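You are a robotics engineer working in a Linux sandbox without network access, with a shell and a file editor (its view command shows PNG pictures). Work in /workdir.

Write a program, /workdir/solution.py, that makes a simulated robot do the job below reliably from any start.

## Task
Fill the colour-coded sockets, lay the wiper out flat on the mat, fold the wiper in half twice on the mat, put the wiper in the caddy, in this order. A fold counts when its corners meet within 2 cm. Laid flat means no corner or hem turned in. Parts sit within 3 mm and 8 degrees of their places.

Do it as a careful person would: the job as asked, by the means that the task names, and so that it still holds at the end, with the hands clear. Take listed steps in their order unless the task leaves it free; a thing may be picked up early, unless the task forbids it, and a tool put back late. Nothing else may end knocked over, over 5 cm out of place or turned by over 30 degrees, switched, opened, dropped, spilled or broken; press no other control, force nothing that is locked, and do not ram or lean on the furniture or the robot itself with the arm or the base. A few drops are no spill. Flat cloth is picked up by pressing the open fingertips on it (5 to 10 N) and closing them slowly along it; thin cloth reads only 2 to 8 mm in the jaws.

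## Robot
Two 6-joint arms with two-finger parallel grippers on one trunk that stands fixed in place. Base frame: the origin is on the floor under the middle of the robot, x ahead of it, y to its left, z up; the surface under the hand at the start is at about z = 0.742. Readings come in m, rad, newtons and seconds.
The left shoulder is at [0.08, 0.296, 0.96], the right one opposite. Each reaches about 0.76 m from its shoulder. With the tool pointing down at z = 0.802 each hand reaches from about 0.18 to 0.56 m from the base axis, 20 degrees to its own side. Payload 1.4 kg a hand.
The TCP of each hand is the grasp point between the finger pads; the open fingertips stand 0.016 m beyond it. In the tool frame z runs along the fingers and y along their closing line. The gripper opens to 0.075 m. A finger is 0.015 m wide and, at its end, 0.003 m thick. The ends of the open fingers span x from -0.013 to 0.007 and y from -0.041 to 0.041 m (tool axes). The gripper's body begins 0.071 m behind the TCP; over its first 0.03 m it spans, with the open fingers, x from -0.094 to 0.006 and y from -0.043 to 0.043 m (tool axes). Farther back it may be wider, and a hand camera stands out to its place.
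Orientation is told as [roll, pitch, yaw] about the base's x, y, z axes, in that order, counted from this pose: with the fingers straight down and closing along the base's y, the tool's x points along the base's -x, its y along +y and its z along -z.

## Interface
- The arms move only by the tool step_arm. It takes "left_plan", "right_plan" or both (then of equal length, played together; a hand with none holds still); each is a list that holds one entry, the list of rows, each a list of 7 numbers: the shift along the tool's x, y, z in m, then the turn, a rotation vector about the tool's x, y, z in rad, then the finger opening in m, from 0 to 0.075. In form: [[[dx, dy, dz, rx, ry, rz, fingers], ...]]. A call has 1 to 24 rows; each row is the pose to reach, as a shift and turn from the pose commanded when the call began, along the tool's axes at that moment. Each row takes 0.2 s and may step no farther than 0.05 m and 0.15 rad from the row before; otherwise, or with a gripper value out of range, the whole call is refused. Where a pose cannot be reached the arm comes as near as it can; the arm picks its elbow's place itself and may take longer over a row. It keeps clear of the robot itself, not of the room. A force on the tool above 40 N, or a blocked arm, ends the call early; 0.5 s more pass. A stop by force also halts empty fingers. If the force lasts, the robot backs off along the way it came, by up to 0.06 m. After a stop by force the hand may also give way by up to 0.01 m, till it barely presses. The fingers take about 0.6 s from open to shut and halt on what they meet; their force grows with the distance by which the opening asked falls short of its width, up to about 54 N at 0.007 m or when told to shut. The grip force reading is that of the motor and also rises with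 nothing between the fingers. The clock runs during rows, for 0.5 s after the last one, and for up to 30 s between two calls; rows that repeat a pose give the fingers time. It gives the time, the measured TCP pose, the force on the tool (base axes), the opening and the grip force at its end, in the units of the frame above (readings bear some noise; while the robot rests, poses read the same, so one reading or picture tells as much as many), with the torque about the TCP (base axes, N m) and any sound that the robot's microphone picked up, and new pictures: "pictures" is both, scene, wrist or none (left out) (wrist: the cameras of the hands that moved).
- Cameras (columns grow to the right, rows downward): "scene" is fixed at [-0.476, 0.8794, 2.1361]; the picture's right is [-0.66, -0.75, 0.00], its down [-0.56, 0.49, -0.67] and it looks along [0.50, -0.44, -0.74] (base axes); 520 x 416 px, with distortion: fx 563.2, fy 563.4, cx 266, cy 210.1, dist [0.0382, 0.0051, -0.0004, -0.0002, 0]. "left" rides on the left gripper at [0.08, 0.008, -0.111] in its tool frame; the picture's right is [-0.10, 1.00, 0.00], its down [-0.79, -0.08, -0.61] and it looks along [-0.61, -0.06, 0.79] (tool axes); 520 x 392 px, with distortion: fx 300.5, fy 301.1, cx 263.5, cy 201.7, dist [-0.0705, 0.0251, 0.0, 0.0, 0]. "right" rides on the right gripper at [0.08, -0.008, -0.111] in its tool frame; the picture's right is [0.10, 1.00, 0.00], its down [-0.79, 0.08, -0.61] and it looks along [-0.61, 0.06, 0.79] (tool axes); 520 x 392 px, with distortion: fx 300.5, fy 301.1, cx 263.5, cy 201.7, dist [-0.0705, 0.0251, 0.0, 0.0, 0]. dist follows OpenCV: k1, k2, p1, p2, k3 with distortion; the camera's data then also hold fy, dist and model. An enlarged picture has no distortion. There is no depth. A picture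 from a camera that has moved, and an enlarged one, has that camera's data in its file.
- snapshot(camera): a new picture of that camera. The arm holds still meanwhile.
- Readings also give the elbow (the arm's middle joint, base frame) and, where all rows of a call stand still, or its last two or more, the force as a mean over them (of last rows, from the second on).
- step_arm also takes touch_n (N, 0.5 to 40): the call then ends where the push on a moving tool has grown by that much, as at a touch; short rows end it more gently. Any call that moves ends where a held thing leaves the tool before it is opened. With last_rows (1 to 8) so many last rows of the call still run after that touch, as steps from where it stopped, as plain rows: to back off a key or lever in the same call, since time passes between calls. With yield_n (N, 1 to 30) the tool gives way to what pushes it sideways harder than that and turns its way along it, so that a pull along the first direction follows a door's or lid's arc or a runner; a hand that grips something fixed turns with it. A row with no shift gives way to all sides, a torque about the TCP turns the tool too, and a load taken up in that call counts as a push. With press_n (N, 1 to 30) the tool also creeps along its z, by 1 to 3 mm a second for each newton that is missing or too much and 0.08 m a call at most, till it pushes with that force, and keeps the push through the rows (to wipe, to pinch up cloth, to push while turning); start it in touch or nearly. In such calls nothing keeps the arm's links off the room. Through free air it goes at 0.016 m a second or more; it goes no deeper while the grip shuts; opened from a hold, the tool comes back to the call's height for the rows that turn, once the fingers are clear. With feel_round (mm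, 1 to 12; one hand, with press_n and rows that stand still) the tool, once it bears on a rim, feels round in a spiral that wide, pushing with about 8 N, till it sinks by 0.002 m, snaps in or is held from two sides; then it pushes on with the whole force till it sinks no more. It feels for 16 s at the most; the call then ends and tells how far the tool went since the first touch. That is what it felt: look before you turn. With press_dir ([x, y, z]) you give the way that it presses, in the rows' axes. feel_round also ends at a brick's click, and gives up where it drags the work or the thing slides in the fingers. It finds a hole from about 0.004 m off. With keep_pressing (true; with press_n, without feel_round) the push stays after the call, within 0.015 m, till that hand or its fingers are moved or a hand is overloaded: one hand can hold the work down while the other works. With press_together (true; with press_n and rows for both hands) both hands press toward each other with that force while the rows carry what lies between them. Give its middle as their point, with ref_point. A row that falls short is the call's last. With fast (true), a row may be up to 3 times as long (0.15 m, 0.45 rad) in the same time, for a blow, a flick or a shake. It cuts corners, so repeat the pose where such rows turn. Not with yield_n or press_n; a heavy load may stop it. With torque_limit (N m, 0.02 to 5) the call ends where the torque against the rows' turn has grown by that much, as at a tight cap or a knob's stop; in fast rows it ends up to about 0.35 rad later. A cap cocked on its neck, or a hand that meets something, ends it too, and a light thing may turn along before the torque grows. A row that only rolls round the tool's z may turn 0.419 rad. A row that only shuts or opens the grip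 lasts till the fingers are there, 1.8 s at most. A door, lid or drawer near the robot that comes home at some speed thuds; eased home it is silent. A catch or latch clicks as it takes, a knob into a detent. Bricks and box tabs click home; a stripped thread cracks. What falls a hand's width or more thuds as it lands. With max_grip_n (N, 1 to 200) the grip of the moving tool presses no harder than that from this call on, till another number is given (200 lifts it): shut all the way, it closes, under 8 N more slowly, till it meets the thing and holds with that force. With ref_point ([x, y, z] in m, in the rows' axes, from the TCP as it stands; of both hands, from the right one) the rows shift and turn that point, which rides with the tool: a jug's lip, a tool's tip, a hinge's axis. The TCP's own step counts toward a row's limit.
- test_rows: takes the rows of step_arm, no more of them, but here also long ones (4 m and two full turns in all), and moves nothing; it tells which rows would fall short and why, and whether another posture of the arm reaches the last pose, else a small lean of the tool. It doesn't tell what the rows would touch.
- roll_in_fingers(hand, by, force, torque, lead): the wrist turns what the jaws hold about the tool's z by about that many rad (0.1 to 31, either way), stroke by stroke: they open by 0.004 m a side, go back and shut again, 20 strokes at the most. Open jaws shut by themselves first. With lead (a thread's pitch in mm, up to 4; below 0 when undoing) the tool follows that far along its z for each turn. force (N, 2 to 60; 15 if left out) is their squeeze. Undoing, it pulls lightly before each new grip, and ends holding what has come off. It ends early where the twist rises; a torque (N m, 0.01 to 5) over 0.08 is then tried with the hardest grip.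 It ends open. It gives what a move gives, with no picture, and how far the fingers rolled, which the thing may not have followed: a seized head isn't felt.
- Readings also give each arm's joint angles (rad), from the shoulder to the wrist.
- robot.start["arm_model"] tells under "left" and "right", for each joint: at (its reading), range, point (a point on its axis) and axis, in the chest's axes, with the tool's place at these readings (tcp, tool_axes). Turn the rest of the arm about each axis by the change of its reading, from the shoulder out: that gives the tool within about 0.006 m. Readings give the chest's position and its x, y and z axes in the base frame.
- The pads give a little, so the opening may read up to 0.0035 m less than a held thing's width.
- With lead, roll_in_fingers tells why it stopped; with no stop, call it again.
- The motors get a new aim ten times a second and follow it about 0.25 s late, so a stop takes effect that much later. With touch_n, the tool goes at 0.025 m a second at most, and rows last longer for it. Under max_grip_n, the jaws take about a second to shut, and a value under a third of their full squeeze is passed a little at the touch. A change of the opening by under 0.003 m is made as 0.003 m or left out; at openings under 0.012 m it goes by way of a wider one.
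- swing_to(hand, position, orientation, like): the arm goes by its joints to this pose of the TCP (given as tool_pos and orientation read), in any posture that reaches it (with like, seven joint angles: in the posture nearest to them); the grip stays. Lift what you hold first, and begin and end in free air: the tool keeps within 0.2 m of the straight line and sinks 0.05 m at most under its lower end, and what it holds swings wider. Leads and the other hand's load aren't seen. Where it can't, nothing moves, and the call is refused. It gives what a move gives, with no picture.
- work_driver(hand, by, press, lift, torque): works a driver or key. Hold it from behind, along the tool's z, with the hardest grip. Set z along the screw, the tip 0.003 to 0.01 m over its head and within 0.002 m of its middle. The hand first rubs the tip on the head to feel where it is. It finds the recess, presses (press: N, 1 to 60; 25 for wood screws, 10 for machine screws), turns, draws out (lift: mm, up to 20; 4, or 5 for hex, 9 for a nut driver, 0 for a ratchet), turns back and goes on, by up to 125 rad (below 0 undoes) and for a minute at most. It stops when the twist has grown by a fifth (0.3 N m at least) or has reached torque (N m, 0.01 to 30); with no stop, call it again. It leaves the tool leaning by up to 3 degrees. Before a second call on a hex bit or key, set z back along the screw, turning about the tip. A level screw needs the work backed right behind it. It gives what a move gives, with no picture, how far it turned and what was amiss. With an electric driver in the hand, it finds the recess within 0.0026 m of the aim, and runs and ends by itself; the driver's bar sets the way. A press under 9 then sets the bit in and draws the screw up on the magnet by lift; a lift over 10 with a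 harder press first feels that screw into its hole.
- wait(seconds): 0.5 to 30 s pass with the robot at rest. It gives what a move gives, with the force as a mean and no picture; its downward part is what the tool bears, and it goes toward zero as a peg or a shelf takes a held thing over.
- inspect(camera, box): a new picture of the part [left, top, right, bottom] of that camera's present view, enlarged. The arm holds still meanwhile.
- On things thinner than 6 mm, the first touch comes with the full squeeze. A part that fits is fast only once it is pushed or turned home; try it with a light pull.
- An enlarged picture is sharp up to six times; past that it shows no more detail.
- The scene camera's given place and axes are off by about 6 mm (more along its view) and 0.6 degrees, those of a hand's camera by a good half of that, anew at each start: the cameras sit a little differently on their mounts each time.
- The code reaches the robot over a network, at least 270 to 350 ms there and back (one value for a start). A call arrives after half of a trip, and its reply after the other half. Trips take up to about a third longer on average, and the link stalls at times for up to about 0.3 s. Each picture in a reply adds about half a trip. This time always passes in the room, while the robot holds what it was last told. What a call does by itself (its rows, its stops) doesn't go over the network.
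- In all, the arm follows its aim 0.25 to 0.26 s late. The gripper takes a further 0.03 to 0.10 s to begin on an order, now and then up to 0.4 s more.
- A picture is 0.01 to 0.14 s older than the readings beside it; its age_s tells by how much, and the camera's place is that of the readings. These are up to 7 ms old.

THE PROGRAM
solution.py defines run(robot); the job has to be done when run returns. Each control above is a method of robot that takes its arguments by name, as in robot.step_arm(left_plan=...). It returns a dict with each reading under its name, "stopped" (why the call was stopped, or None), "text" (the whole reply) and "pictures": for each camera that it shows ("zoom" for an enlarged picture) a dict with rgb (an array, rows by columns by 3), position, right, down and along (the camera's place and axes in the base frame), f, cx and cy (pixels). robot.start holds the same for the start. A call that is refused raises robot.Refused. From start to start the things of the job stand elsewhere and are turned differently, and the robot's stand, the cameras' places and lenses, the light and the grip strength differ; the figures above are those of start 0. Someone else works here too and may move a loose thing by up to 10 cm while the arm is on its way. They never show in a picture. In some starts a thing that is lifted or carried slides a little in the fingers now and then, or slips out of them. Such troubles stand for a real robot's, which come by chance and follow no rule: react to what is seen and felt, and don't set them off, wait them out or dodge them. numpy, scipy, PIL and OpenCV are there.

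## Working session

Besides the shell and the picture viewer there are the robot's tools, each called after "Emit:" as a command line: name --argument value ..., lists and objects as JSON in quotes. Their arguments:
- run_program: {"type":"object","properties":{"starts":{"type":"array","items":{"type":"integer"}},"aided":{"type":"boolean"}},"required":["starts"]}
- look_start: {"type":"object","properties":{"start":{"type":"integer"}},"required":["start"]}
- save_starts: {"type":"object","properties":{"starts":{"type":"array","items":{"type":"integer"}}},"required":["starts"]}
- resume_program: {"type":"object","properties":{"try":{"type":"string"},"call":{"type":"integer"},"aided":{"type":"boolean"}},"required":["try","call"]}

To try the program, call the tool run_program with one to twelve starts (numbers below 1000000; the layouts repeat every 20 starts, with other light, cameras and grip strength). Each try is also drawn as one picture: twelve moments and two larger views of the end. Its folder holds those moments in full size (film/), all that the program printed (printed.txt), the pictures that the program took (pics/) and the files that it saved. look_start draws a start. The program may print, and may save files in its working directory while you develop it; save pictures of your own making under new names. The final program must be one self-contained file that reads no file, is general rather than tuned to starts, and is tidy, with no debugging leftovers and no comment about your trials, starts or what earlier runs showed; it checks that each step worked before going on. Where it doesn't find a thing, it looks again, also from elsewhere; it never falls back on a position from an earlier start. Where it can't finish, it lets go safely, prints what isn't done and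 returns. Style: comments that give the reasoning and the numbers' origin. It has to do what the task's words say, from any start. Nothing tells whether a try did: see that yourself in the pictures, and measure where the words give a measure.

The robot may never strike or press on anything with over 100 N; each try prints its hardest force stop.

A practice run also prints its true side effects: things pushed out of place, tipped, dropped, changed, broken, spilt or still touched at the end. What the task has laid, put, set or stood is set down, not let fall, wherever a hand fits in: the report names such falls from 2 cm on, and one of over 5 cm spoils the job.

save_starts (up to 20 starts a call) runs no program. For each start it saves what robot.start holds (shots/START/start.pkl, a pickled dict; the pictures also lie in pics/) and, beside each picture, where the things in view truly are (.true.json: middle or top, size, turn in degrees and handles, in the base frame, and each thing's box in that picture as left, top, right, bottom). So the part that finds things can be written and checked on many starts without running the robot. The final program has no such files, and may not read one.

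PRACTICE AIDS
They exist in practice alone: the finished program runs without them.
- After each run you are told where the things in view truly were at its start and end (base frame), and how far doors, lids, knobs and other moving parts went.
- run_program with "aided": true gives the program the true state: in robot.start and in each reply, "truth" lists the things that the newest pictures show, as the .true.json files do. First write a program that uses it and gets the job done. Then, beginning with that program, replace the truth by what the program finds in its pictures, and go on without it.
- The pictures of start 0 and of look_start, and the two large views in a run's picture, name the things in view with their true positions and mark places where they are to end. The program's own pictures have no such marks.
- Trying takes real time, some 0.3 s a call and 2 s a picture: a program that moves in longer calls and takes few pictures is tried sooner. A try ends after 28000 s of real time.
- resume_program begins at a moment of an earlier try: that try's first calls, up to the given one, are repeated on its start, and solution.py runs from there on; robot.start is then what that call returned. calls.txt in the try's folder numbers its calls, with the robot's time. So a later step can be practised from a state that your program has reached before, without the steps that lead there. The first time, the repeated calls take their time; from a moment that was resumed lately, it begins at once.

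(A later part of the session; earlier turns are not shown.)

Emit:
run_program --starts '[100,101,102,103,104,105,106,107,108,109,110,111]' --aided false

```text
start 100: the program ran to its end; ended at 512 s after 321 calls; force stops 0; side effects: none; picture: runs/188_start100/film.png
truly, at the start (base frame, m): oil dropper middle [0.234, 0.334, 0.782], turned 131.0 degrees; tip brush middle [0.233, 0.413, 0.776], turned 118.0 degrees; green gauge middle [0.215, 0.179, 0.773], turned -56.0 degrees; red gauge middle [0.249, 0.243, 0.773], turned -59.0 degrees; wax stick middle [0.323, 0.478, 0.771], turned -139.0 degrees; wiper middle [0.451, -0.362, 0.742], its own corners [[0.273, -0.248, 0.744], [0.298, -0.513, 0.742], [0.635, -0.481, 0.741], [0.603, -0.205, 0.743]], 99% lying open; mat top [0.42, -0.07, 0.742], turned -90.0 degrees; caddy top [0.488, 0.275, 0.744], turned -90.0 degrees; caddy middle [0.46, 0.275, 0.752], turned -90.0 degrees
truly, at the end (base frame, m): oil dropper middle [0.328, 0.355, 0.786], turned 160.0 degrees; tip brush middle [0.328, 0.314, 0.78], turned 139.0 degrees; green gauge middle [0.327, 0.275, 0.776], turned -45.0 degrees; red gauge middle [0.328, 0.234, 0.776], turned -30.0 degrees; wax stick middle [0.328, 0.194, 0.774], turned -148.0 degrees; wiper middle [0.477, 0.278, 0.748], its own corners [[0.556, 0.211, 0.754], [0.555, 0.213, 0.745], [0.558, 0.212, 0.746], [0.554, 0.208, 0.756]], 27% lying open; mat top [0.42, -0.07, 0.742], turned -90.0 degrees; caddy top [0.488, 0.275, 0.744], turned -90.0 degrees; caddy middle [0.46, 0.275, 0.752], turned -90.0 degrees
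truly, parts that move: spares box lid flap turns from 90 (shut) to 0 (open) degrees: 0 at the start, 0 to 0 on the way, 0 at the end
done: the parts are in their sockets and the folded wiper is in the caddy

start 101: the program ran to its end; ended at 546 s after 330 calls; force stops 0; side effects: none; picture: runs/188_start101/film.png
truly, at the start (base frame, m): oil dropper middle [0.465, 0.4, 0.782], turned 36.0 degrees; tip brush middle [0.326, 0.24, 0.776], turned -17.0 degrees; green gauge middle [0.323, 0.188, 0.773], turned 18.0 degrees; red gauge middle [0.338, 0.142, 0.773], turned 11.0 degrees; wax stick middle [0.365, 0.359, 0.771], turned 67.0 degrees; wiper middle [0.492, -0.408, 0.742], its own corners [[0.289, -0.349, 0.742], [0.388, -0.597, 0.742], [0.702, -0.471, 0.741], [0.594, -0.214, 0.743]], 99% lying open; mat top [0.52, -0.12, 0.742], turned -90.0 degrees; caddy top [0.588, 0.225, 0.744], turned -90.0 degrees; caddy middle [0.56, 0.225, 0.752], turned -90.0 degrees
truly, at the end (base frame, m): oil dropper middle [0.427, 0.305, 0.786], turned 65.0 degrees; tip brush middle [0.427, 0.264, 0.78], turned 2.0 degrees; green gauge middle [0.427, 0.225, 0.776], turned 64.0 degrees; red gauge middle [0.428, 0.184, 0.776], turned 74.0 degrees; wax stick middle [0.428, 0.144, 0.774], turned 62.0 degrees; wiper middle [0.566, 0.226, 0.748], its own corners [[0.645, 0.172, 0.76], [0.644, 0.161, 0.745], [0.646, 0.161, 0.747], [0.643, 0.158, 0.758]], 26% lying open; mat top [0.52, -0.12, 0.742], turned -90.0 degrees; caddy top [0.588, 0.225, 0.744], turned -90.0 degrees; caddy middle [0.56, 0.225, 0.752], turned -90.0 degrees
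truly, parts that move: spares box lid flap turns from 90 (shut) to 0 (open) degrees: 0 at the start, 0 to 0 on the way, 0 at the end
done: the parts are in their sockets and the folded wiper is in the caddy

start 102: the program ran to its end; ended at 555 s after 336 calls; force stops 0; side effects: none; picture: runs/188_start102/film.png
truly, at the start (base frame, m): oil dropper middle [0.315, 0.266, 0.782], turned 121.0 degrees; tip brush middle [0.323, 0.36, 0.776], turned 10.0 degrees; green gauge middle [0.486, 0.575, 0.773], turned -155.0 degrees; red gauge middle [0.439, 0.475, 0.773], turned -120.0 degrees; wax stick middle [0.318, 0.498, 0.771], turned -19.0 degrees; wiper middle [0.516, -0.319, 0.742], its own corners [[0.347, -0.192, 0.744], [0.351, -0.458, 0.742], [0.689, -0.453, 0.741], [0.68, -0.175, 0.743]], 100% lying open; mat top [0.52, -0.02, 0.742], turned -90.0 degrees; caddy top [0.588, 0.325, 0.744], turned -90.0 degrees; caddy middle [0.56, 0.325, 0.752], turned -90.0 degrees
truly, at the end (base frame, m): oil dropper middle [0.427, 0.405, 0.786], turned 150.0 degrees; tip brush middle [0.427, 0.365, 0.78], turned 39.0 degrees; green gauge middle [0.428, 0.324, 0.776], turned -90.0 degrees; red gauge middle [0.428, 0.284, 0.776], turned -90.0 degrees; wax stick middle [0.428, 0.244, 0.774], turned -25.0 degrees; wiper middle [0.567, 0.338, 0.748], its own corners [[0.647, 0.279, 0.758], [0.647, 0.273, 0.745], [0.649, 0.273, 0.747], [0.649, 0.275, 0.756]], 26% lying open; mat top [0.52, -0.02, 0.742], turned -90.0 degrees; caddy top [0.588, 0.325, 0.744], turned -90.0 degrees; caddy middle [0.56, 0.325, 0.752], turned -90.0 degrees
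truly, parts that move: spares box lid flap turns from 90 (shut) to 0 (open) degrees: 0 at the start, 0 to 0 on the way, 0 at the end; spares box lid turns from 90 (shut) to 0 (open) degrees: 0 at the start, 0 to 0 on the way, 0 at the end; spares box left lid wing turns from 90 (shut) to 0 (open) degrees: 0 at the start, 0 to 0 on the way, 0 at the end
done: the parts are in their sockets and the folded wiper is in the caddy

start 103: the program ran to its end; ended at 556 s after 347 calls; force stops 0; side effects: none; picture: runs/188_start103/film.png
truly, at the start (base frame, m): oil dropper middle [0.398, 0.446, 0.782], turned 173.0 degrees; tip brush middle [0.348, 0.194, 0.776], turned 4.0 degrees; green gauge middle [0.309, 0.132, 0.773], turned 69.0 degrees; red gauge middle [0.306, 0.184, 0.773], turned 43.0 degrees; wax stick middle [0.374, 0.376, 0.771], turned 80.0 degrees; wiper middle [0.464, -0.507, 0.741], its own corners [[0.257, -0.465, 0.739], [0.374, -0.699, 0.745], [0.678, -0.552, 0.741], [0.549, -0.306, 0.743]], 99% lying open; mat top [0.52, -0.12, 0.742], turned -90.0 degrees; caddy top [0.588, 0.225, 0.744], turned -90.0 degrees; spares box lid flap middle [0.49, 0.805, 0.741], turned to 0.0 degrees (shut 90.0, open 0.0); caddy middle [0.56, 0.225, 0.752], turned -90.0 degrees; spares box right lid wing middle [0.368, 0.904, 0.741], turned to 0.0 degrees (shut 90.0, open 0.0)
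truly, at the end (base frame, m): oil dropper middle [0.428, 0.304, 0.786], turned -157.0 degrees; tip brush middle [0.427, 0.265, 0.78], turned 26.0 degrees; green gauge middle [0.428, 0.224, 0.776], turned 44.0 degrees; red gauge middle [0.428, 0.184, 0.776], turned 82.0 degrees; wiper middle [0.557, 0.23, 0.748], its own corners [[0.635, 0.165, 0.754], [0.633, 0.16, 0.745], [0.637, 0.161, 0.746], [0.632, 0.161, 0.756]], 25% lying open; mat top [0.52, -0.12, 0.742], turned -90.0 degrees; caddy top [0.588, 0.225, 0.744], turned -90.0 degrees; caddy middle [0.56, 0.225, 0.752], turned -90.0 degrees
truly, parts that move: spares box lid flap turns from 90 (shut) to 0 (open) degrees: 0 at the start, 0 to 0 on the way, 0 at the end; spares box right lid wing turns from 90 (shut) to 0 (open) degrees: 0 at the start, 0 to 0 on the way, 0 at the end
done: the parts are in their sockets and the folded wiper is in the caddy

start 104: the program ran to its end; ended at 613 s after 366 calls; force stops 0; side effects: none; picture: runs/188_start104/film.png
truly, at the start (base frame, m): oil dropper middle [0.35, 0.219, 0.782], turned -93.0 degrees; tip brush middle [0.422, 0.38, 0.776], turned -21.0 degrees; green gauge middle [0.35, 0.3, 0.773], turned 33.0 degrees; red gauge middle [0.313, 0.163, 0.773], turned -167.0 degrees; wax stick middle [0.316, 0.419, 0.771], turned 86.0 degrees; wiper middle [0.536, -0.504, 0.741], its own corners [[0.338, -0.429, 0.742], [0.418, -0.684, 0.742], [0.74, -0.582, 0.741], [0.652, -0.319, 0.743]], 99% lying open; mat top [0.52, -0.12, 0.742], turned -90.0 degrees; caddy top [0.588, 0.225, 0.744], turned -90.0 degrees; spares box lid flap middle [0.49, 0.805, 0.741], turned to 0.0 degrees (shut 90.0, open 0.0); caddy middle [0.56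, 0.225, 0.752], turned -90.0 degrees
truly, at the end (base frame, m): oil dropper middle [0.427, 0.305, 0.786], turned -64.0 degrees; tip brush middle [0.428, 0.264, 0.78], turned -2.0 degrees; green gauge middle [0.428, 0.224, 0.776], turned 11.0 degrees; red gauge middle [0.428, 0.185, 0.776], turned -116.0 degrees; wax stick middle [0.428, 0.144, 0.774], turned 81.0 degrees; wiper middle [0.566, 0.226, 0.748], its own corners [[0.644, 0.167, 0.757], [0.646, 0.16, 0.745], [0.648, 0.16, 0.747], [0.642, 0.159, 0.757]], 26% lying open; mat top [0.52, -0.12, 0.742], turned -90.0 degrees; caddy top [0.588, 0.225, 0.744], turned -90.0 degrees; caddy middle [0.56, 0.225, 0.752], turned -90.0 degrees
truly, parts that move: spares box lid flap turns from 90 (shut) to 0 (open) degrees: 0 at the start, 0 to 0 on the way, 0 at the end
done: the parts are in their sockets and the folded wiper is in the caddy

start 105: the program ran to its end; ended at 587 s after 347 calls; force stops 0; side effects: none; picture: runs/188_start105/film.png
truly, at the start (base frame, m): oil dropper middle [0.352, 0.379, 0.782], turned -99.0 degrees; tip brush middle [0.363, 0.277, 0.776], turned -134.0 degrees; green gauge middle [0.36, 0.222, 0.773], turned -116.0 degrees; red gauge middle [0.427, 0.397, 0.773], turned 33.0 degrees; wax stick middle [0.338, 0.131, 0.771], turned -56.0 degrees; wiper middle [0.518, -0.472, 0.742], its own corners [[0.388, -0.305, 0.745], [0.323, -0.563, 0.742], [0.651, -0.646, 0.741], [0.714, -0.375, 0.741]], 99% lying open; mat top [0.52, -0.12, 0.742], turned -90.0 degrees; caddy top [0.588, 0.225, 0.744], turned -90.0 degrees; caddy middle [0.56, 0.225, 0.752], turned -90.0 degrees
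truly, at the end (base frame, m): oil dropper middle [0.427, 0.305, 0.786], turned -71.0 degrees; tip brush middle [0.429, 0.264, 0.78], turned -116.0 degrees; green gauge middle [0.428, 0.224, 0.776], turned -81.0 degrees; wiper middle [0.562, 0.225, 0.748], its own corners [[0.636, 0.163, 0.759], [0.635, 0.152, 0.745], [0.637, 0.152, 0.746], [0.637, 0.155, 0.757]], 26% lying open; mat top [0.52, -0.12, 0.742], turned -90.0 degrees; caddy top [0.588, 0.225, 0.744], turned -90.0 degrees; caddy middle [0.56, 0.225, 0.752], turned -90.0 degrees
done: the parts are in their sockets and the folded wiper is in the caddy

start 106: the program ran to its end; ended at 613 s after 366 calls; force stops 0; side effects: none; picture: runs/188_start106/film.png
truly, at the start (base frame, m): oil dropper middle [0.244, 0.164, 0.782], turned 41.0 degrees; tip brush middle [0.238, 0.301, 0.776], turned 38.0 degrees; green gauge middle [0.215, 0.439, 0.773], turned 8.0 degrees; red gauge middle [0.207, 0.246, 0.773], turned 94.0 degrees; wax stick middle [0.314, 0.366, 0.771], turned -113.0 degrees; wiper middle [0.442, -0.488, 0.741], its own corners [[0.296, -0.335, 0.742], [0.258, -0.599, 0.742], [0.592, -0.647, 0.741], [0.627, -0.371, 0.741]], 99% lying open; mat top [0.42, -0.12, 0.742], turned -90.0 degrees; caddy top [0.488, 0.225, 0.744], turned -90.0 degrees; caddy middle [0.46, 0.225, 0.752], turned -90.0 degrees
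truly, at the end (base frame, m): oil dropper middle [0.328, 0.304, 0.786], turned 68.0 degrees; tip brush middle [0.327, 0.264, 0.78], turned 58.0 degrees; green gauge middle [0.328, 0.224, 0.776], turned 20.0 degrees; wax stick middle [0.328, 0.144, 0.774], turned -118.0 degrees; wiper middle [0.474, 0.238, 0.748], its own corners [[0.55, 0.174, 0.757], [0.55, 0.169, 0.745], [0.552, 0.169, 0.747], [0.55, 0.169, 0.755]], 26% lying open; mat top [0.42, -0.12, 0.742], turned -90.0 degrees; caddy top [0.488, 0.225, 0.744], turned -90.0 degrees; caddy middle [0.46, 0.225, 0.752], turned -90.0 degrees
truly, parts that move: spares box lid flap turns from 90 (shut) to 0 (open) degrees: 0 at the start, 0 to 0 on the way, 0 at the end
done: the parts are in their sockets and the folded wiper is in the caddy

start 107: the program ran to its end; ended at 618 s after 369 calls; force stops 0; side effects: none; picture: runs/188_start107/film.png
truly, at the start (base frame, m): oil dropper middle [0.282, 0.323, 0.782], turned -111.0 degrees; tip brush middle [0.286, 0.163, 0.776], turned -98.0 degrees; green gauge middle [0.31, 0.366, 0.773], turned 90.0 degrees; red gauge middle [0.308, 0.251, 0.773], turned -119.0 degrees; wax stick middle [0.287, 0.109, 0.771], turned -105.0 degrees; wiper middle [0.437, -0.412, 0.742], its own corners [[0.281, -0.269, 0.744], [0.26, -0.535, 0.742], [0.597, -0.562, 0.741], [0.614, -0.284, 0.743]], 99% lying open; mat top [0.47, -0.12, 0.742], turned -90.0 degrees; caddy top [0.538, 0.225, 0.744], turned -90.0 degrees; caddy middle [0.51, 0.225, 0.752], turned -90.0 degrees
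truly, at the end (base frame, m): oil dropper middle [0.378, 0.305, 0.786], turned -53.0 degrees; tip brush middle [0.378, 0.264, 0.78], turned -77.0 degrees; green gauge middle [0.378, 0.224, 0.776], turned 102.0 degrees; red gauge middle [0.378, 0.184, 0.776], turned -89.0 degrees; wax stick middle [0.378, 0.145, 0.774], turned -59.0 degrees; wiper middle [0.507, 0.217, 0.748], its own corners [[0.581, 0.151, 0.758], [0.584, 0.148, 0.745], [0.586, 0.147, 0.747], [0.583, 0.148, 0.757]], 26% lying open; mat top [0.47, -0.12, 0.742], turned -90.0 degrees; caddy top [0.538, 0.225, 0.744], turned -90.0 degrees; caddy middle [0.51, 0.225, 0.752], turned -90.0 degrees
truly, parts that move: spares box lid flap turns from 90 (shut) to 0 (open) degrees: 0 at the start, 0 to 0 on the way, 0 at the end
trying again: the oil dropper slipped from the fingers
done: the parts are in their sockets and the folded wiper is in the caddy

start 108: the program ran to its end; ended at 547 s after 335 calls; force stops 0; side effects: none; picture: runs/188_start108/film.png
truly, at the start (base frame, m): oil dropper middle [0.349, 0.432, 0.782], turned 120.0 degrees; tip brush middle [0.327, 0.147, 0.776], turned -83.0 degrees; green gauge middle [0.431, 0.418, 0.773], turned 163.0 degrees; red gauge middle [0.324, 0.371, 0.773], turned 39.0 degrees; wax stick middle [0.345, 0.293, 0.771], turned -27.0 degrees; wiper middle [0.506, -0.387, 0.742], its own corners [[0.34, -0.255, 0.744], [0.339, -0.522, 0.742], [0.676, -0.524, 0.741], [0.674, -0.246, 0.743]], 99% lying open; mat top [0.52, -0.12, 0.742], turned -90.0 degrees; caddy top [0.588, 0.225, 0.744], turned -90.0 degrees; caddy middle [0.56, 0.225, 0.752], turned -90.0 degrees
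truly, at the end (base frame, m): oil dropper middle [0.428, 0.304, 0.786], turned 150.0 degrees; tip brush middle [0.429, 0.264, 0.78], turned -62.0 degrees; green gauge middle [0.427, 0.224, 0.776], turned 148.0 degrees; red gauge middle [0.428, 0.184, 0.776], turned 78.0 degrees; wax stick middle [0.429, 0.145, 0.774], turned -33.0 degrees; wiper middle [0.553, 0.227, 0.748], its own corners [[0.629, 0.164, 0.756], [0.632, 0.161, 0.745], [0.634, 0.16, 0.747], [0.628, 0.159, 0.756]], 27% lying open; mat top [0.52, -0.12, 0.742], turned -90.0 degrees; caddy top [0.588, 0.225, 0.744], turned -90.0 degrees; caddy middle [0.56, 0.225, 0.752], turned -90.0 degrees
truly, parts that move: spares box lid flap turns from 90 (shut) to 0 (open) degrees: 0 at the start, 0 to 0 on the way, 0 at the end
done: the parts are in their sockets and the folded wiper is in the caddy

start 109: the program ran to its end; ended at 558 s after 337 calls; force stops 0; side effects: none; picture: runs/188_start109/film.png
truly, at the start (base frame, m): oil dropper middle [0.262, 0.407, 0.782], turned 38.0 degrees; tip brush middle [0.276, 0.184, 0.776], turned 167.0 degrees; green gauge middle [0.277, 0.276, 0.773], turned 56.0 degrees; red gauge middle [0.284, 0.132, 0.773], turned 52.0 degrees; wax stick middle [0.342, 0.405, 0.771], turned -91.0 degrees; wiper middle [0.468, -0.446, 0.742], its own corners [[0.275, -0.359, 0.742], [0.339, -0.618, 0.742], [0.667, -0.537, 0.741], [0.596, -0.268, 0.743]], 99% lying open; mat top [0.47, -0.12, 0.742], turned -90.0 degrees; caddy top [0.538, 0.225, 0.744], turned -90.0 degrees; caddy middle [0.51, 0.225, 0.752], turned -90.0 degrees
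truly, at the end (base frame, m): oil dropper middle [0.377, 0.305, 0.786], turned 67.0 degrees; tip brush middle [0.378, 0.264, 0.78], turned 178.0 degrees; green gauge middle [0.377, 0.225, 0.776], turned 33.0 degrees; wiper middle [0.498, 0.219, 0.748], its own corners [[0.569, 0.148, 0.754], [0.572, 0.149, 0.745], [0.575, 0.148, 0.747], [0.569, 0.144, 0.754]], 26% lying open; mat top [0.47, -0.12, 0.742], turned -90.0 degrees; caddy top [0.538, 0.225, 0.744], turned -90.0 degrees; caddy middle [0.51, 0.225, 0.752], turned -90.0 degrees
truly, parts that move: spares box lid flap turns from 90 (shut) to 0 (open) degrees: 0 at the start, 0 to 0 on the way, 0 at the end
done: the parts are in their sockets and the folded wiper is in the caddy

start 110: the program ran to its end; ended at 626 s after 381 calls; force stops 0; side effects: none; picture: runs/188_start110/film.png
truly, at the start (base frame, m): oil dropper middle [0.346, 0.283, 0.782], turned 48.0 degrees; tip brush middle [0.376, 0.43, 0.776], turned 112.0 degrees; green gauge middle [0.365, 0.346, 0.773], turned -150.0 degrees; red gauge middle [0.318, 0.193, 0.773], turned -92.0 degrees; wax stick middle [0.323, 0.389, 0.771], turned -105.0 degrees; wiper middle [0.448, -0.496, 0.741], its own corners [[0.249, -0.444, 0.72], [0.351, -0.688, 0.742], [0.66, -0.551, 0.741], [0.542, -0.299, 0.743]], 99% lying open; mat top [0.52, -0.12, 0.742], turned -90.0 degrees; caddy top [0.588, 0.225, 0.744], turned -90.0 degrees; caddy middle [0.56, 0.225, 0.752], turned -90.0 degrees
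truly, at the end (base frame, m): oil dropper middle [0.428, 0.304, 0.786], turned 76.0 degrees; tip brush middle [0.428, 0.265, 0.78], turned 140.0 degrees; green gauge middle [0.428, 0.224, 0.776], turned -164.0 degrees; red gauge middle [0.429, 0.184, 0.776], turned -62.0 degrees; wax stick middle [0.428, 0.144, 0.774], turned -111.0 degrees; wiper middle [0.552, 0.211, 0.748], its own corners [[0.62, 0.143, 0.756], [0.625, 0.135, 0.745], [0.625, 0.125, 0.745], [0.622, 0.14, 0.755]], 27% lying open; mat top [0.52, -0.12, 0.742], turned -90.0 degrees; caddy top [0.588, 0.225, 0.744], turned -90.0 degrees; caddy middle [0.56, 0.225, 0.752], turned -90.0 degrees
done: the parts are in their sockets and the folded wiper is in the caddy

start 111: the program ran to its end; ended at 586 s after 357 calls; force stops 0; side effects: none; picture: runs/188_start111/film.png
truly, at the start (base frame, m): oil dropper middle [0.296, 0.458, 0.782], turned 135.0 degrees; tip brush middle [0.296, 0.29, 0.776], turned 40.0 degrees; green gauge middle [0.285, 0.353, 0.773], turned -71.0 degrees; red gauge middle [0.377, 0.485, 0.773], turned -61.0 degrees; wax stick middle [0.456, 0.438, 0.771], turned -56.0 degrees; wiper middle [0.389, -0.453, 0.741], its own corners [[0.229, -0.315, 0.742], [0.217, -0.582, 0.74], [0.554, -0.597, 0.741], [0.561, -0.319, 0.741]], 99% lying open; mat top [0.47, -0.07, 0.742], turned -90.0 degrees; caddy top [0.538, 0.275, 0.744], turned -90.0 degrees; caddy middle [0.51, 0.275, 0.752], turned -90.0 degrees
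truly, at the end (base frame, m): oil dropper middle [0.377, 0.355, 0.786], turned 163.0 degrees; tip brush middle [0.378, 0.315, 0.78], turned 60.0 degrees; green gauge middle [0.378, 0.275, 0.776], turned -94.0 degrees; red gauge middle [0.378, 0.234, 0.776], turned -32.0 degrees; wax stick middle [0.378, 0.195, 0.774], turned -62.0 degrees; wiper middle [0.517, 0.29, 0.748], its own corners [[0.598, 0.229, 0.76], [0.589, 0.22, 0.745], [0.593, 0.22, 0.747], [0.593, 0.221, 0.749]], 26% lying open; mat top [0.47, -0.07, 0.742], turned -90.0 degrees; caddy top [0.538, 0.275, 0.744], turned -90.0 degrees; caddy middle [0.51, 0.275, 0.752], turned -90.0 degrees
truly, parts that move: spares box lid flap turns from 90 (shut) to 0 (open) degrees: 0 at the start, 0 to 0 on the way, 0 at the end
done: the parts are in their sockets and the folded wiper is in the caddy
```

```bash
cd /workdir; ls runs/188_start110 runs/188_start110/film; cat runs/188_start110/printed.txt | head; cat > corners.py <<'EOF'
import sys,re,ast,numpy as np
C={100:[[0.556, 0.211, 0.754], [0.555, 0.213, 0.745], [0.558, 0.212, 0.746], [0.554, 0.208, 0.756]],
101:[[0.645, 0.172, 0.76], [0.644, 0.161, 0.745], [0.646, 0.161, 0.747], [0.643, 0.158, 0.758]],
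102:[[0.647, 0.279, 0.758], [0.647, 0.273, 0.745], [0.649, 0.273, 0.747], [0.649, 0.275, 0.756]],
103:[[0.635, 0.165, 0.754], [0.633, 0.16, 0.745], [0.637, 0.161, 0.746], [0.632, 0.161, 0.756]],
104:[[0.644, 0.167, 0.757], [0.646, 0.16, 0.745], [0.648, 0.16, 0.747], [0.642, 0.159, 0.757]],
105:[[0.636, 0.163, 0.759], [0.635, 0.152, 0.745], [0.637, 0.152, 0.746], [0.637, 0.155, 0.757]],
106:[[0.55, 0.174, 0.757], [0.55, 0.169, 0.745], [0.552, 0.169, 0.747], [0.55, 0.169, 0.755]],
107:[[0.581, 0.151, 0.758], [0.584, 0.148, 0.745], [0.586, 0.147, 0.747], [0.583, 0.148, 0.757]],
108:[[0.629, 0.164, 0.756], [0.632, 0.161, 0.745], [0.634, 0.16, 0.747], [0.628, 0.159, 0.756]],
109:[[0.569, 0.148, 0.754], [0.572, 0.149, 0.745], [0.575, 0.148, 0.747], [0.569, 0.144, 0.754]],
110:[[0.62, 0.143, 0.756], [0.625, 0.135, 0.745], [0.625, 0.125, 0.745], [0.622, 0.14, 0.755]],
111:[[0.598, 0.229, 0.76], [0.589, 0.22, 0.745], [0.593, 0.22, 0.747], [0.593, 0.221, 0.749]]}
for k,c in C.items():
    c=np.array(c)*1000; d=np.linalg.norm(c[:,None]-c,axis=-1); d2=np.linalg.norm((c[:,None]-c)[...,:2],axis=-1)
    print(k,'3D max %.1f  plan max %.1f'%(d.max(),d2.max()), 'pairs 1st fold %.1f %.1f'%(d[0,3],d[1,2]),'2nd %.1f %.1f'%(d[0,1],d[3,2]))
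EOF
python corners.py
```

```text
runs/188_start110:
calls.txt
film
film.png
pics
printed.txt
solution.py

runs/188_start110/film:
00_0s.png
01_23s.png
02_58s.png
03_84s.png
04_120s.png
05_153s.png
06_212s.png
07_265s.png
08_367s.png
09_455s.png
10_594s.png
11_626s.png
done: the parts are in their sockets and the folded wiper is in the caddy
100 3D max 12.1  plan max 5.7 pairs 1st fold 4.1 3.3 2nd 9.3 11.5
101 3D max 18.6  plan max 14.1 pairs 1st fold 14.3 2.8 2nd 18.6 11.8
102 3D max 14.3  plan max 6.3 pairs 1st fold 4.9 2.8 2nd 14.3 9.2
103 3D max 11.2  plan max 5.4 pairs 1st fold 5.4 4.2 2nd 10.5 11.2
104 3D max 14.0  plan max 8.2 pairs 1st fold 8.2 2.8 2nd 14.0 11.7
105 3D max 17.8  plan max 11.0 pairs 1st fold 8.3 2.2 2nd 17.8 11.4
106 3D max 13.0  plan max 5.4 pairs 1st fold 5.4 2.8 2nd 13.0 8.2
107 3D max 13.7  plan max 6.4 pairs 1st fold 3.7 3.0 2nd 13.7 10.5
108 3D max 11.9  plan max 6.4 pairs 1st fold 5.1 3.0 2nd 11.8 10.9
109 3D max 10.7  plan max 7.2 pairs 1st fold 4.0 3.7 2nd 9.5 10.0
110 3D max 21.7  plan max 18.7 pairs 1st fold 3.7 10.0 2nd 14.5 18.3
111 3D max 19.7  plan max 12.7 pairs 1st fold 14.5 4.5 2nd 19.7 2.2
```

View /workdir/runs/188_start110/film.png

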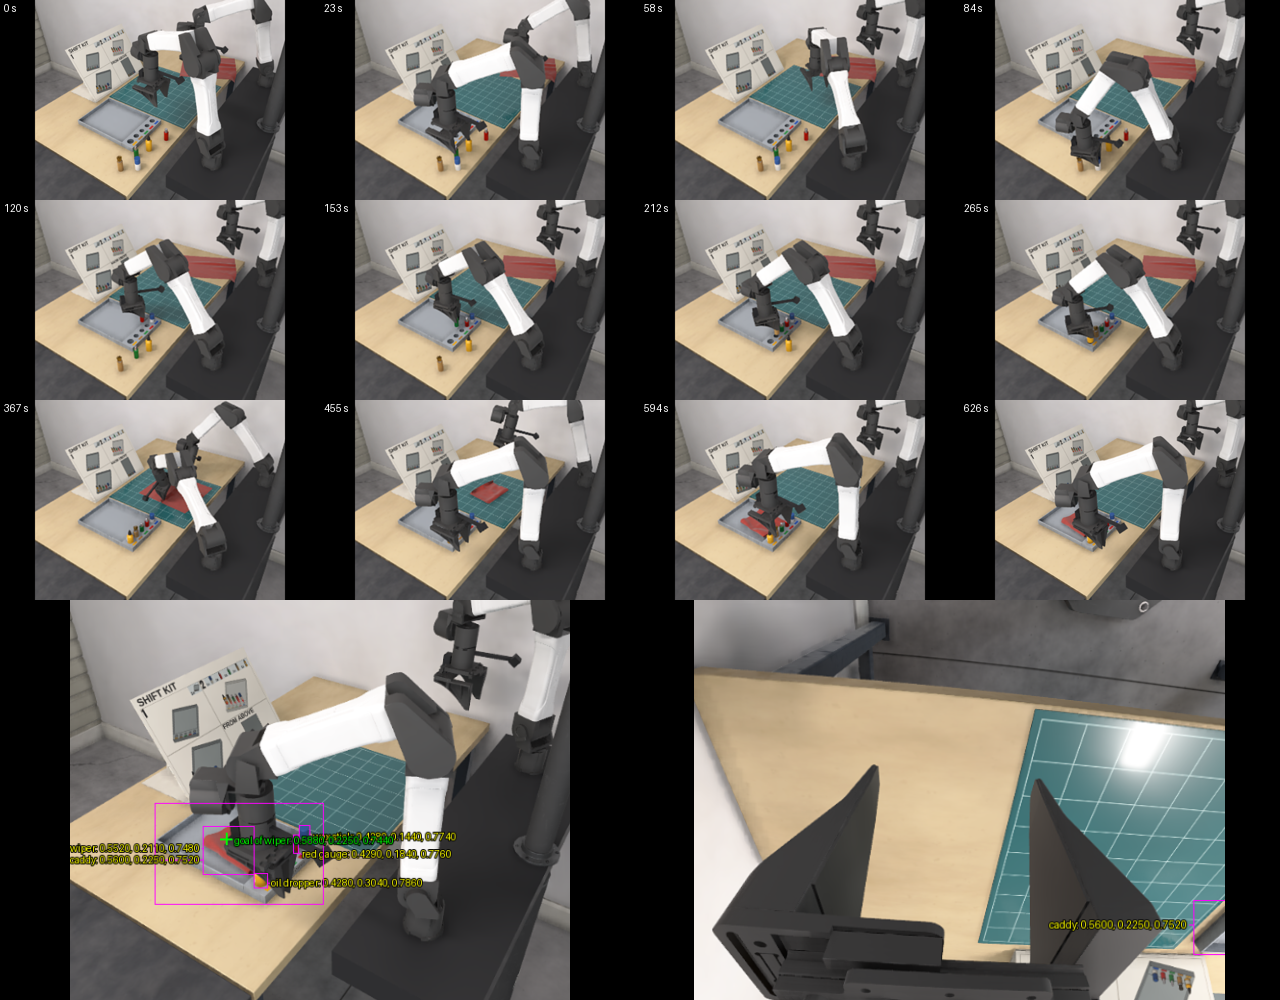

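```bash
cd /workdir; tail -75 runs/188_start110/calls.txt | cut -c1-150; ls runs/188_start110/pics | tail -60 | grep png
```

```text
307 493.8 s step_arm
308 495.6 s step_arm
309 500.5 s step_arm
310 501.7 s step_arm
311 503.0 s step_arm
312 505.3 s step_arm
313 505.6 s snapshot
314 507.9 s step_arm
315 508.2 s snapshot
316 509.6 s step_arm
317 510.9 s step_arm
318 512.7 s step_arm
319 517.8 s step_arm
320 519.3 s step_arm
321 520.7 s step_arm
322 521.1 s snapshot
323 522.5 s step_arm
324 523.7 s step_arm
325 525.6 s step_arm
326 530.4 s step_arm
327 531.9 s step_arm
328 533.1 s step_arm
329 535.2 s step_arm
330 535.5 s snapshot
331 537.6 s step_arm
332 537.9 s snapshot
333 540.0 s step_arm
334 540.3 s snapshot
335 542.1 s step_arm
336 542.5 s snapshot
337 545.5 s step_arm
338 547.6 s step_arm
339 547.9 s snapshot
340 549.8 s step_arm
341 551.6 s step_arm
342 553.5 s step_arm
343 554.9 s step_arm
344 556.5 s step_arm
345 558.6 s step_arm
346 559.0 s snapshot
347 562.8 s step_arm
348 566.9 s step_arm
349 567.2 s snapshot
350 569.0 s step_arm
351 570.1 s step_arm
352 574.4 s step_arm
353 580.1 s step_arm
354 583.2 s step_arm
355 584.8 s step_arm
356 586.5 s step_arm
357 588.6 s step_arm
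358 588.9 s snapshot
359 591.6 s step_arm
360 592.0 s snapshot
361 594.0 s step_arm
362 594.4 s snapshot
363 596.2 s step_arm
364 596.5 s snapshot
365 599.6 s step_arm
366 601.6 s wait
367 602.0 s snapshot
368 603.4 s step_arm
369 604.6 s step_arm
370 606.5 s step_arm
371 608.3 s step_arm
372 609.8 s step_arm
373 611.4 s step_arm
374 613.7 s step_arm
375 615.7 s wait
376 616.1 s snapshot
377 618.6 s step_arm
378 620.7 s wait
379 621.0 s snapshot
380 622.5 s step_arm
381 625.6 s step_arm
297_right.png
306_right.png
308_right.png
310_right.png
312_left.png
313_right.png
320_left.png
321_right.png
329_right.png
332_right.png
339_right.png
341_right.png
349_right.png
358_right.png
360_right.png
367_right.png
376_right.png
378_left.png
380_left.png
382_left.png
385_right.png
392_right.png
396_left.png
405_left.png
407_left.png
410_left.png
412_left.png
415_left.png
424_left.png
427_left.png
```

```bash
cd /workdir; cat dev.py; cat cdev.py; cat c2.py; cat mk.sh
```

```text
# ======================= DEV =======================
import pickle, time as _time, traceback, glob, os
np.set_printoptions(linewidth=200, suppress=True, precision=4)
class Tap:
    def __init__(s, robot): s._r=robot; s.start=robot.start; s.Refused=robot.Refused; s.log=[('start',{},robot.start)]; s.truth={}; s._t(robot.start); s.base=0
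    def _t(s,o):
        for t in o.get('truth',[]) or []: s.truth[t['name']+('_top' if 'top' in t else '')]=t
    def __getattr__(s,n):
        def f(**k):
            o=getattr(s._r,n)(**k); s.log.append((n,k,o)); s._t(o); return o
        return f
def _key(o): return np.r_[o['time_s']*0.01,o['left_joint angles'],o['right_joint angles']]
def checkpoint(rig,tag):
    r=rig.robot; o=r.wait(seconds=0.5); rig.robot=None
    n=r.base+len(r.log)-1
    blob=pickle.dumps((rig,r.start,r.truth,n,tag)); rig.robot=r
    f='/workdir/tmp/states/%d_%d'%(_time.time()*1000,os.getpid())
    open(f+'.pkl','wb').write(blob); np.save(f+'.npy',_key(o)); open('trace.txt','a').write(f'CP {tag} {n}\n')
def _rebind():
    import sys,types
    m=sys.modules.get(Rig.__module__)
    if m is None or getattr(m,'Rig',None) is not Rig:
        m=types.ModuleType(Rig.__module__); m.__dict__.update(globals()); sys.modules[Rig.__module__]=m
def begin(tap):
    _rebind()
    if tap.start['time_s']<0.01:
        rig=Rig(tap); rig.tag='start'; return rig
    k=_key(tap.start); fs=sorted(glob.glob('/workdir/tmp/states/*.npy'))[::-1]
    d=[np.abs(np.load(f)-k).max() for f in fs]; f=fs[int(np.argmin(d))]
    now=tap.start; exact=min(d)<0.002
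    if not exact:
        sp=tap._r.snapshot(camera='scene')['pictures']['scene']['position']
        for f in fs:
            rig,start,truth,n,tag=pickle.load(open(f[:-4]+'.pkl','rb'))
            if dist(rig.scene.p,sp)<1e-3: break
        else: raise SystemExit('no state')
        print('loose state',tag)
    rig,start,truth,n,tag=pickle.load(open(f[:-4]+'.pkl','rb'))
    tap.start=start; tap.truth={**truth,**tap.truth}; tap.base=n; rig.robot=tap; rig.tag=tag if exact else 'loose'
    for a in rig.arms:
        a.read(now); a.anchored=exact
        if not exact: a.command=a.read_p,a.read_R; a.gap=a.width
    return rig
def variant():
    n=int(open('/workdir/tmp/variant').read()); open('/workdir/tmp/variant','w').write(str(n+1)); print('variant',n); return n
def offset(rig): return rig.mat-np.array(rig.robot.truth['mat_top']['top'][:2])
def peek(rig,c=None,half=0.3):
    c=at(rig.mat+[-0.05,0],0.75) if c is None else c; p=rig.scene; u,v=p.pixel(c); w=p.f*half/((c-p.p)@p.R[:,2])
    rig.robot.inspect(camera='scene',box=[int(max(u-w,0)),int(max(v-0.8*w,0)),int(min(u+w,520)),int(min(v+0.8*w,416))])
    t=rig.robot.truth.get('wiper')
    if t: return np.array(t['own_corners'])[:,:2]+offset(rig)
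def tell(rig,tag,c=None,half=0.3):
    W=peek(rig,c,half); t=rig.robot.truth['wiper']; z=np.array(t['own_corners'])[:,2]-MAT_Z
    print(tag,np.round(np.c_[W,z]*1000).astype(int).tolist(),'top',round((t['top_z']-MAT_Z)*1000),t['lies_open'],'sides',np.round(dist(W,np.roll(W,1,0))*1000).astype(int),'gaps',[round(a.width*1000,1) for a in rig.arms])
    return W
_CAMS=[]; _look=Rig.look
def _spy(rig,arm,box=None):
    c=_look(rig,arm,box); r=rig.robot
    _CAMS.append(dict(cam=dict(c.__dict__),arm=arm.name,pose=arm.pose,width=arm.width,mount=arm.mount(),mat=rig.mat,truth=dict(r.truth),n=r.base+len(r.log)-1,note=getattr(rig,'note',''),zoom=box is not None)); return c
Rig.look=_spy
def run(robot):
    tap=Tap(robot)
    try: experiment(tap)
    except Exception: traceback.print_exc(limit=-3)
    finally: pickle.dump([(n,k,{a:b for a,b in o.items() if a!='pictures'}) for n,k,o in tap.log],open('log.pkl','wb')); pickle.dump(_CAMS,open('cams.pkl','wb'))
def truth(rig):
    rig.robot.inspect(camera='scene',box=[0,0,520,416]); t=rig.robot.truth['wiper']; W=np.array(t['own_corners']); W[:,:2]+=offset(rig); return W,t
def now(rig): return max(o.get('time_s',0) for _,_,o in rig.robot.log)
def rep(rig,tag,o=None):
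    W,t=truth(rig); s=f"{rig.robot.base+len(rig.robot.log)-1} {tag} t{now(rig):.0f} "+str(np.round((W-[0,0,MAT_Z])*1000).astype(int).tolist()).replace(' ','')+f" top{(t['top_z']-MAT_Z)*1e3:.0f} w{rig.left.width*1e3:.1f},{rig.right.width*1e3:.1f}"
    if o is not None:
        f,m=o.flaw(); s+=f" | size{(o.size*1e3).round().astype(int)} flaw{f*1e3:.0f} {(m*1e3).round().astype(int)} err{(dist(W[:,None,:2],o.corners).min(1)*1e3).round().astype(int)} uns{len(o.unseen)} folds{o.folds()}"
    open('trace.txt','a').write(s+'\n')
    if VERBOSE: print(s)
    return W
SUM=[]
LAST=[np.zeros((3,3))]
def _mark(self,tag,o=None):
    if tag=='z':
        if P.get('pics'): a=self.rig.left; u,v=a.camera_at(*a.pose).pixel(a.pose[0]); self.rig.look(a,[u-100,v-70,u+100,v+80])
        return
    if tag=='zz':
        for a in self.rig.arms if P.get('pics2') else (): u,v=a.camera_at(*a.pose).pixel(a.pose[0]); self.rig.look(a,[u-110,v-60,u+110,v+105])
        return
    if tag[:4]=='even' and not VERBOSE: SUM.append(tag); return
    W=rep(self.rig,tag,o); d=np.sort(dist(W[:,None],W).ravel())*1e3; top=(self.rig.robot.truth['wiper']['top_z']-MAT_Z)*1e3
    if o is not None:
        k=o.folds(); s=f'F{top:.0f}' if k==0 else f'S{d[6]:.0f}' if k==1 else f'P{d[-1]:.0f}' if k==2 else '?'
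        if k==2:
            D=np.c_[(W[[2,3,0],:2]-W[1,:2])@np.c_[-o.left,o.ahead],W[[2,3,0],2]-W[1,2]]*1e3
            if np.abs(D-LAST[0]).max()>2.5: LAST[0]=D; s+='('+'|'.join(','.join(f'{v:.0f}' for v in r) for r in D)+')'
        SUM.append(s)
    elif tag[:3] in('in ','eve'): SUM.append(tag)
    if tag=='p2' and not getattr(self,'_p2',0): snaps(self.rig)
    if tag=='p2': self._p2=1-getattr(self,'_p2',0)
    if SNAPS and o is None: snaps(self.rig)
Folding.mark=_mark
def snaps(rig):
    for a in rig.arms: rig.look(a)
VERBOSE=1; SNAPS=0
Outline.z=PACKET_Z
_pa=Folding.put_away
def _put(self,o):
    c0=np.array(self.rig.robot.truth['caddy']['centre'][:2])
    try: _pa(self,o)
    finally: truth(self.rig); SUM.append(f"cad{dist(c0,self.rig.robot.truth['caddy']['centre'][:2])*1e3:.0f}")
Folding.put_away=_put
Arm.casts=[]

Folding.mishaps=Folding.nudges=Folding.scoops=Folding.pulls=0; Folding.askew=False
def _after(name,f):
    g=getattr(Folding,name)
    def h(self,*a,**k):
        r=g(self,*a,**k)
        try: f(self,r,*a)
        except (TypeError,KeyError,AttributeError,IndexError,ValueError) as e: print('devbug',repr(e))
        return r
    setattr(Folding,name,h)
_after('survey',lambda s,r: s.mark('seen',r))
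_after('pinch',lambda s,r,*a: (SUM.append('[%.1f,%.1f]'%(s.rig.left.width*1e3,s.rig.right.width*1e3)),s.mark('pinched')))
_after('flatten_hem',lambda s,r,*a: s.mark('flattened'))
_ths=top_hem_seen
_after('scoop',lambda s,r,*a: (SUM.append('scoop%.1f'%(s.rig.left.width*1e3)),s.mark('scooped')))
def top_hem_seen(c,near,inward,reach):
    r=_ths(c,near,inward,reach); _CAMS[-1]['ref']=r,inward; SUM.append('h%.0f'%((r-near)@inward*1e3)); return r
VERBOSE=0
def startno(): return int(os.getcwd().split('start')[-1])
_adv=Folding.advance
def _advance(self):
    checkpoint(self.rig,'wiper'); return _adv(self)
Folding.advance=_advance
def experiment(tap):
    rig=begin(tap); r,l=rig.right,rig.left; tag=rig.tag
    try:
        if tag=='start': calibrate(rig); checkpoint(rig,'cal'); tag='cal'
        if tag=='cal':
            K=rig.kit=Kitting(rig); K.run(); park(rig,l); rig.fold=Folding(rig,K)
        rig.fold.run(); park(rig,l,r)
    except (SystemExit,Unfinished) as e: print('FAILED',e)
    finally: print(*SUM)
VAR=[dict()]
#!/bin/bash
# mk.sh exp.py... -> solution.py with the dev harness ; lib.py for offline use
cat src/[1-8]*.py > lib.py
cat lib.py dev.py "$@" > solution.py
python3 -m py_compile solution.py
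```

```bash
cd /workdir; cat > sheet.py <<'EOF'
import sys,cv2,glob,numpy as np,os
def sheet(files,out,cols=3,w=520):
    ims=[]
    for f in files:
        im=cv2.imread(f); im=cv2.resize(im,(w,int(w*392/520)),interpolation=cv2.INTER_AREA); cv2.putText(im,f.split('start')[-1].replace('/pics/',' '),(4,14),0,0.5,(0,255,255),1); ims.append(im)
    while len(ims)%cols: ims.append(np.zeros_like(ims[0]))
    cv2.imwrite(out,np.vstack([np.hstack(ims[i:i+cols]) for i in range(0,len(ims),cols)]))
if __name__=='__main__':
    d=sys.argv[1]; a,b=int(sys.argv[2]),int(sys.argv[3])
    fs=sorted(f for f in glob.glob(d+'/pics/*.png'))
    sheet(fs[a:b or None],'tmp/sheet.png',3)
EOF
python sheet.py runs/188_start110 -12 0
```

```text
(no output)
```

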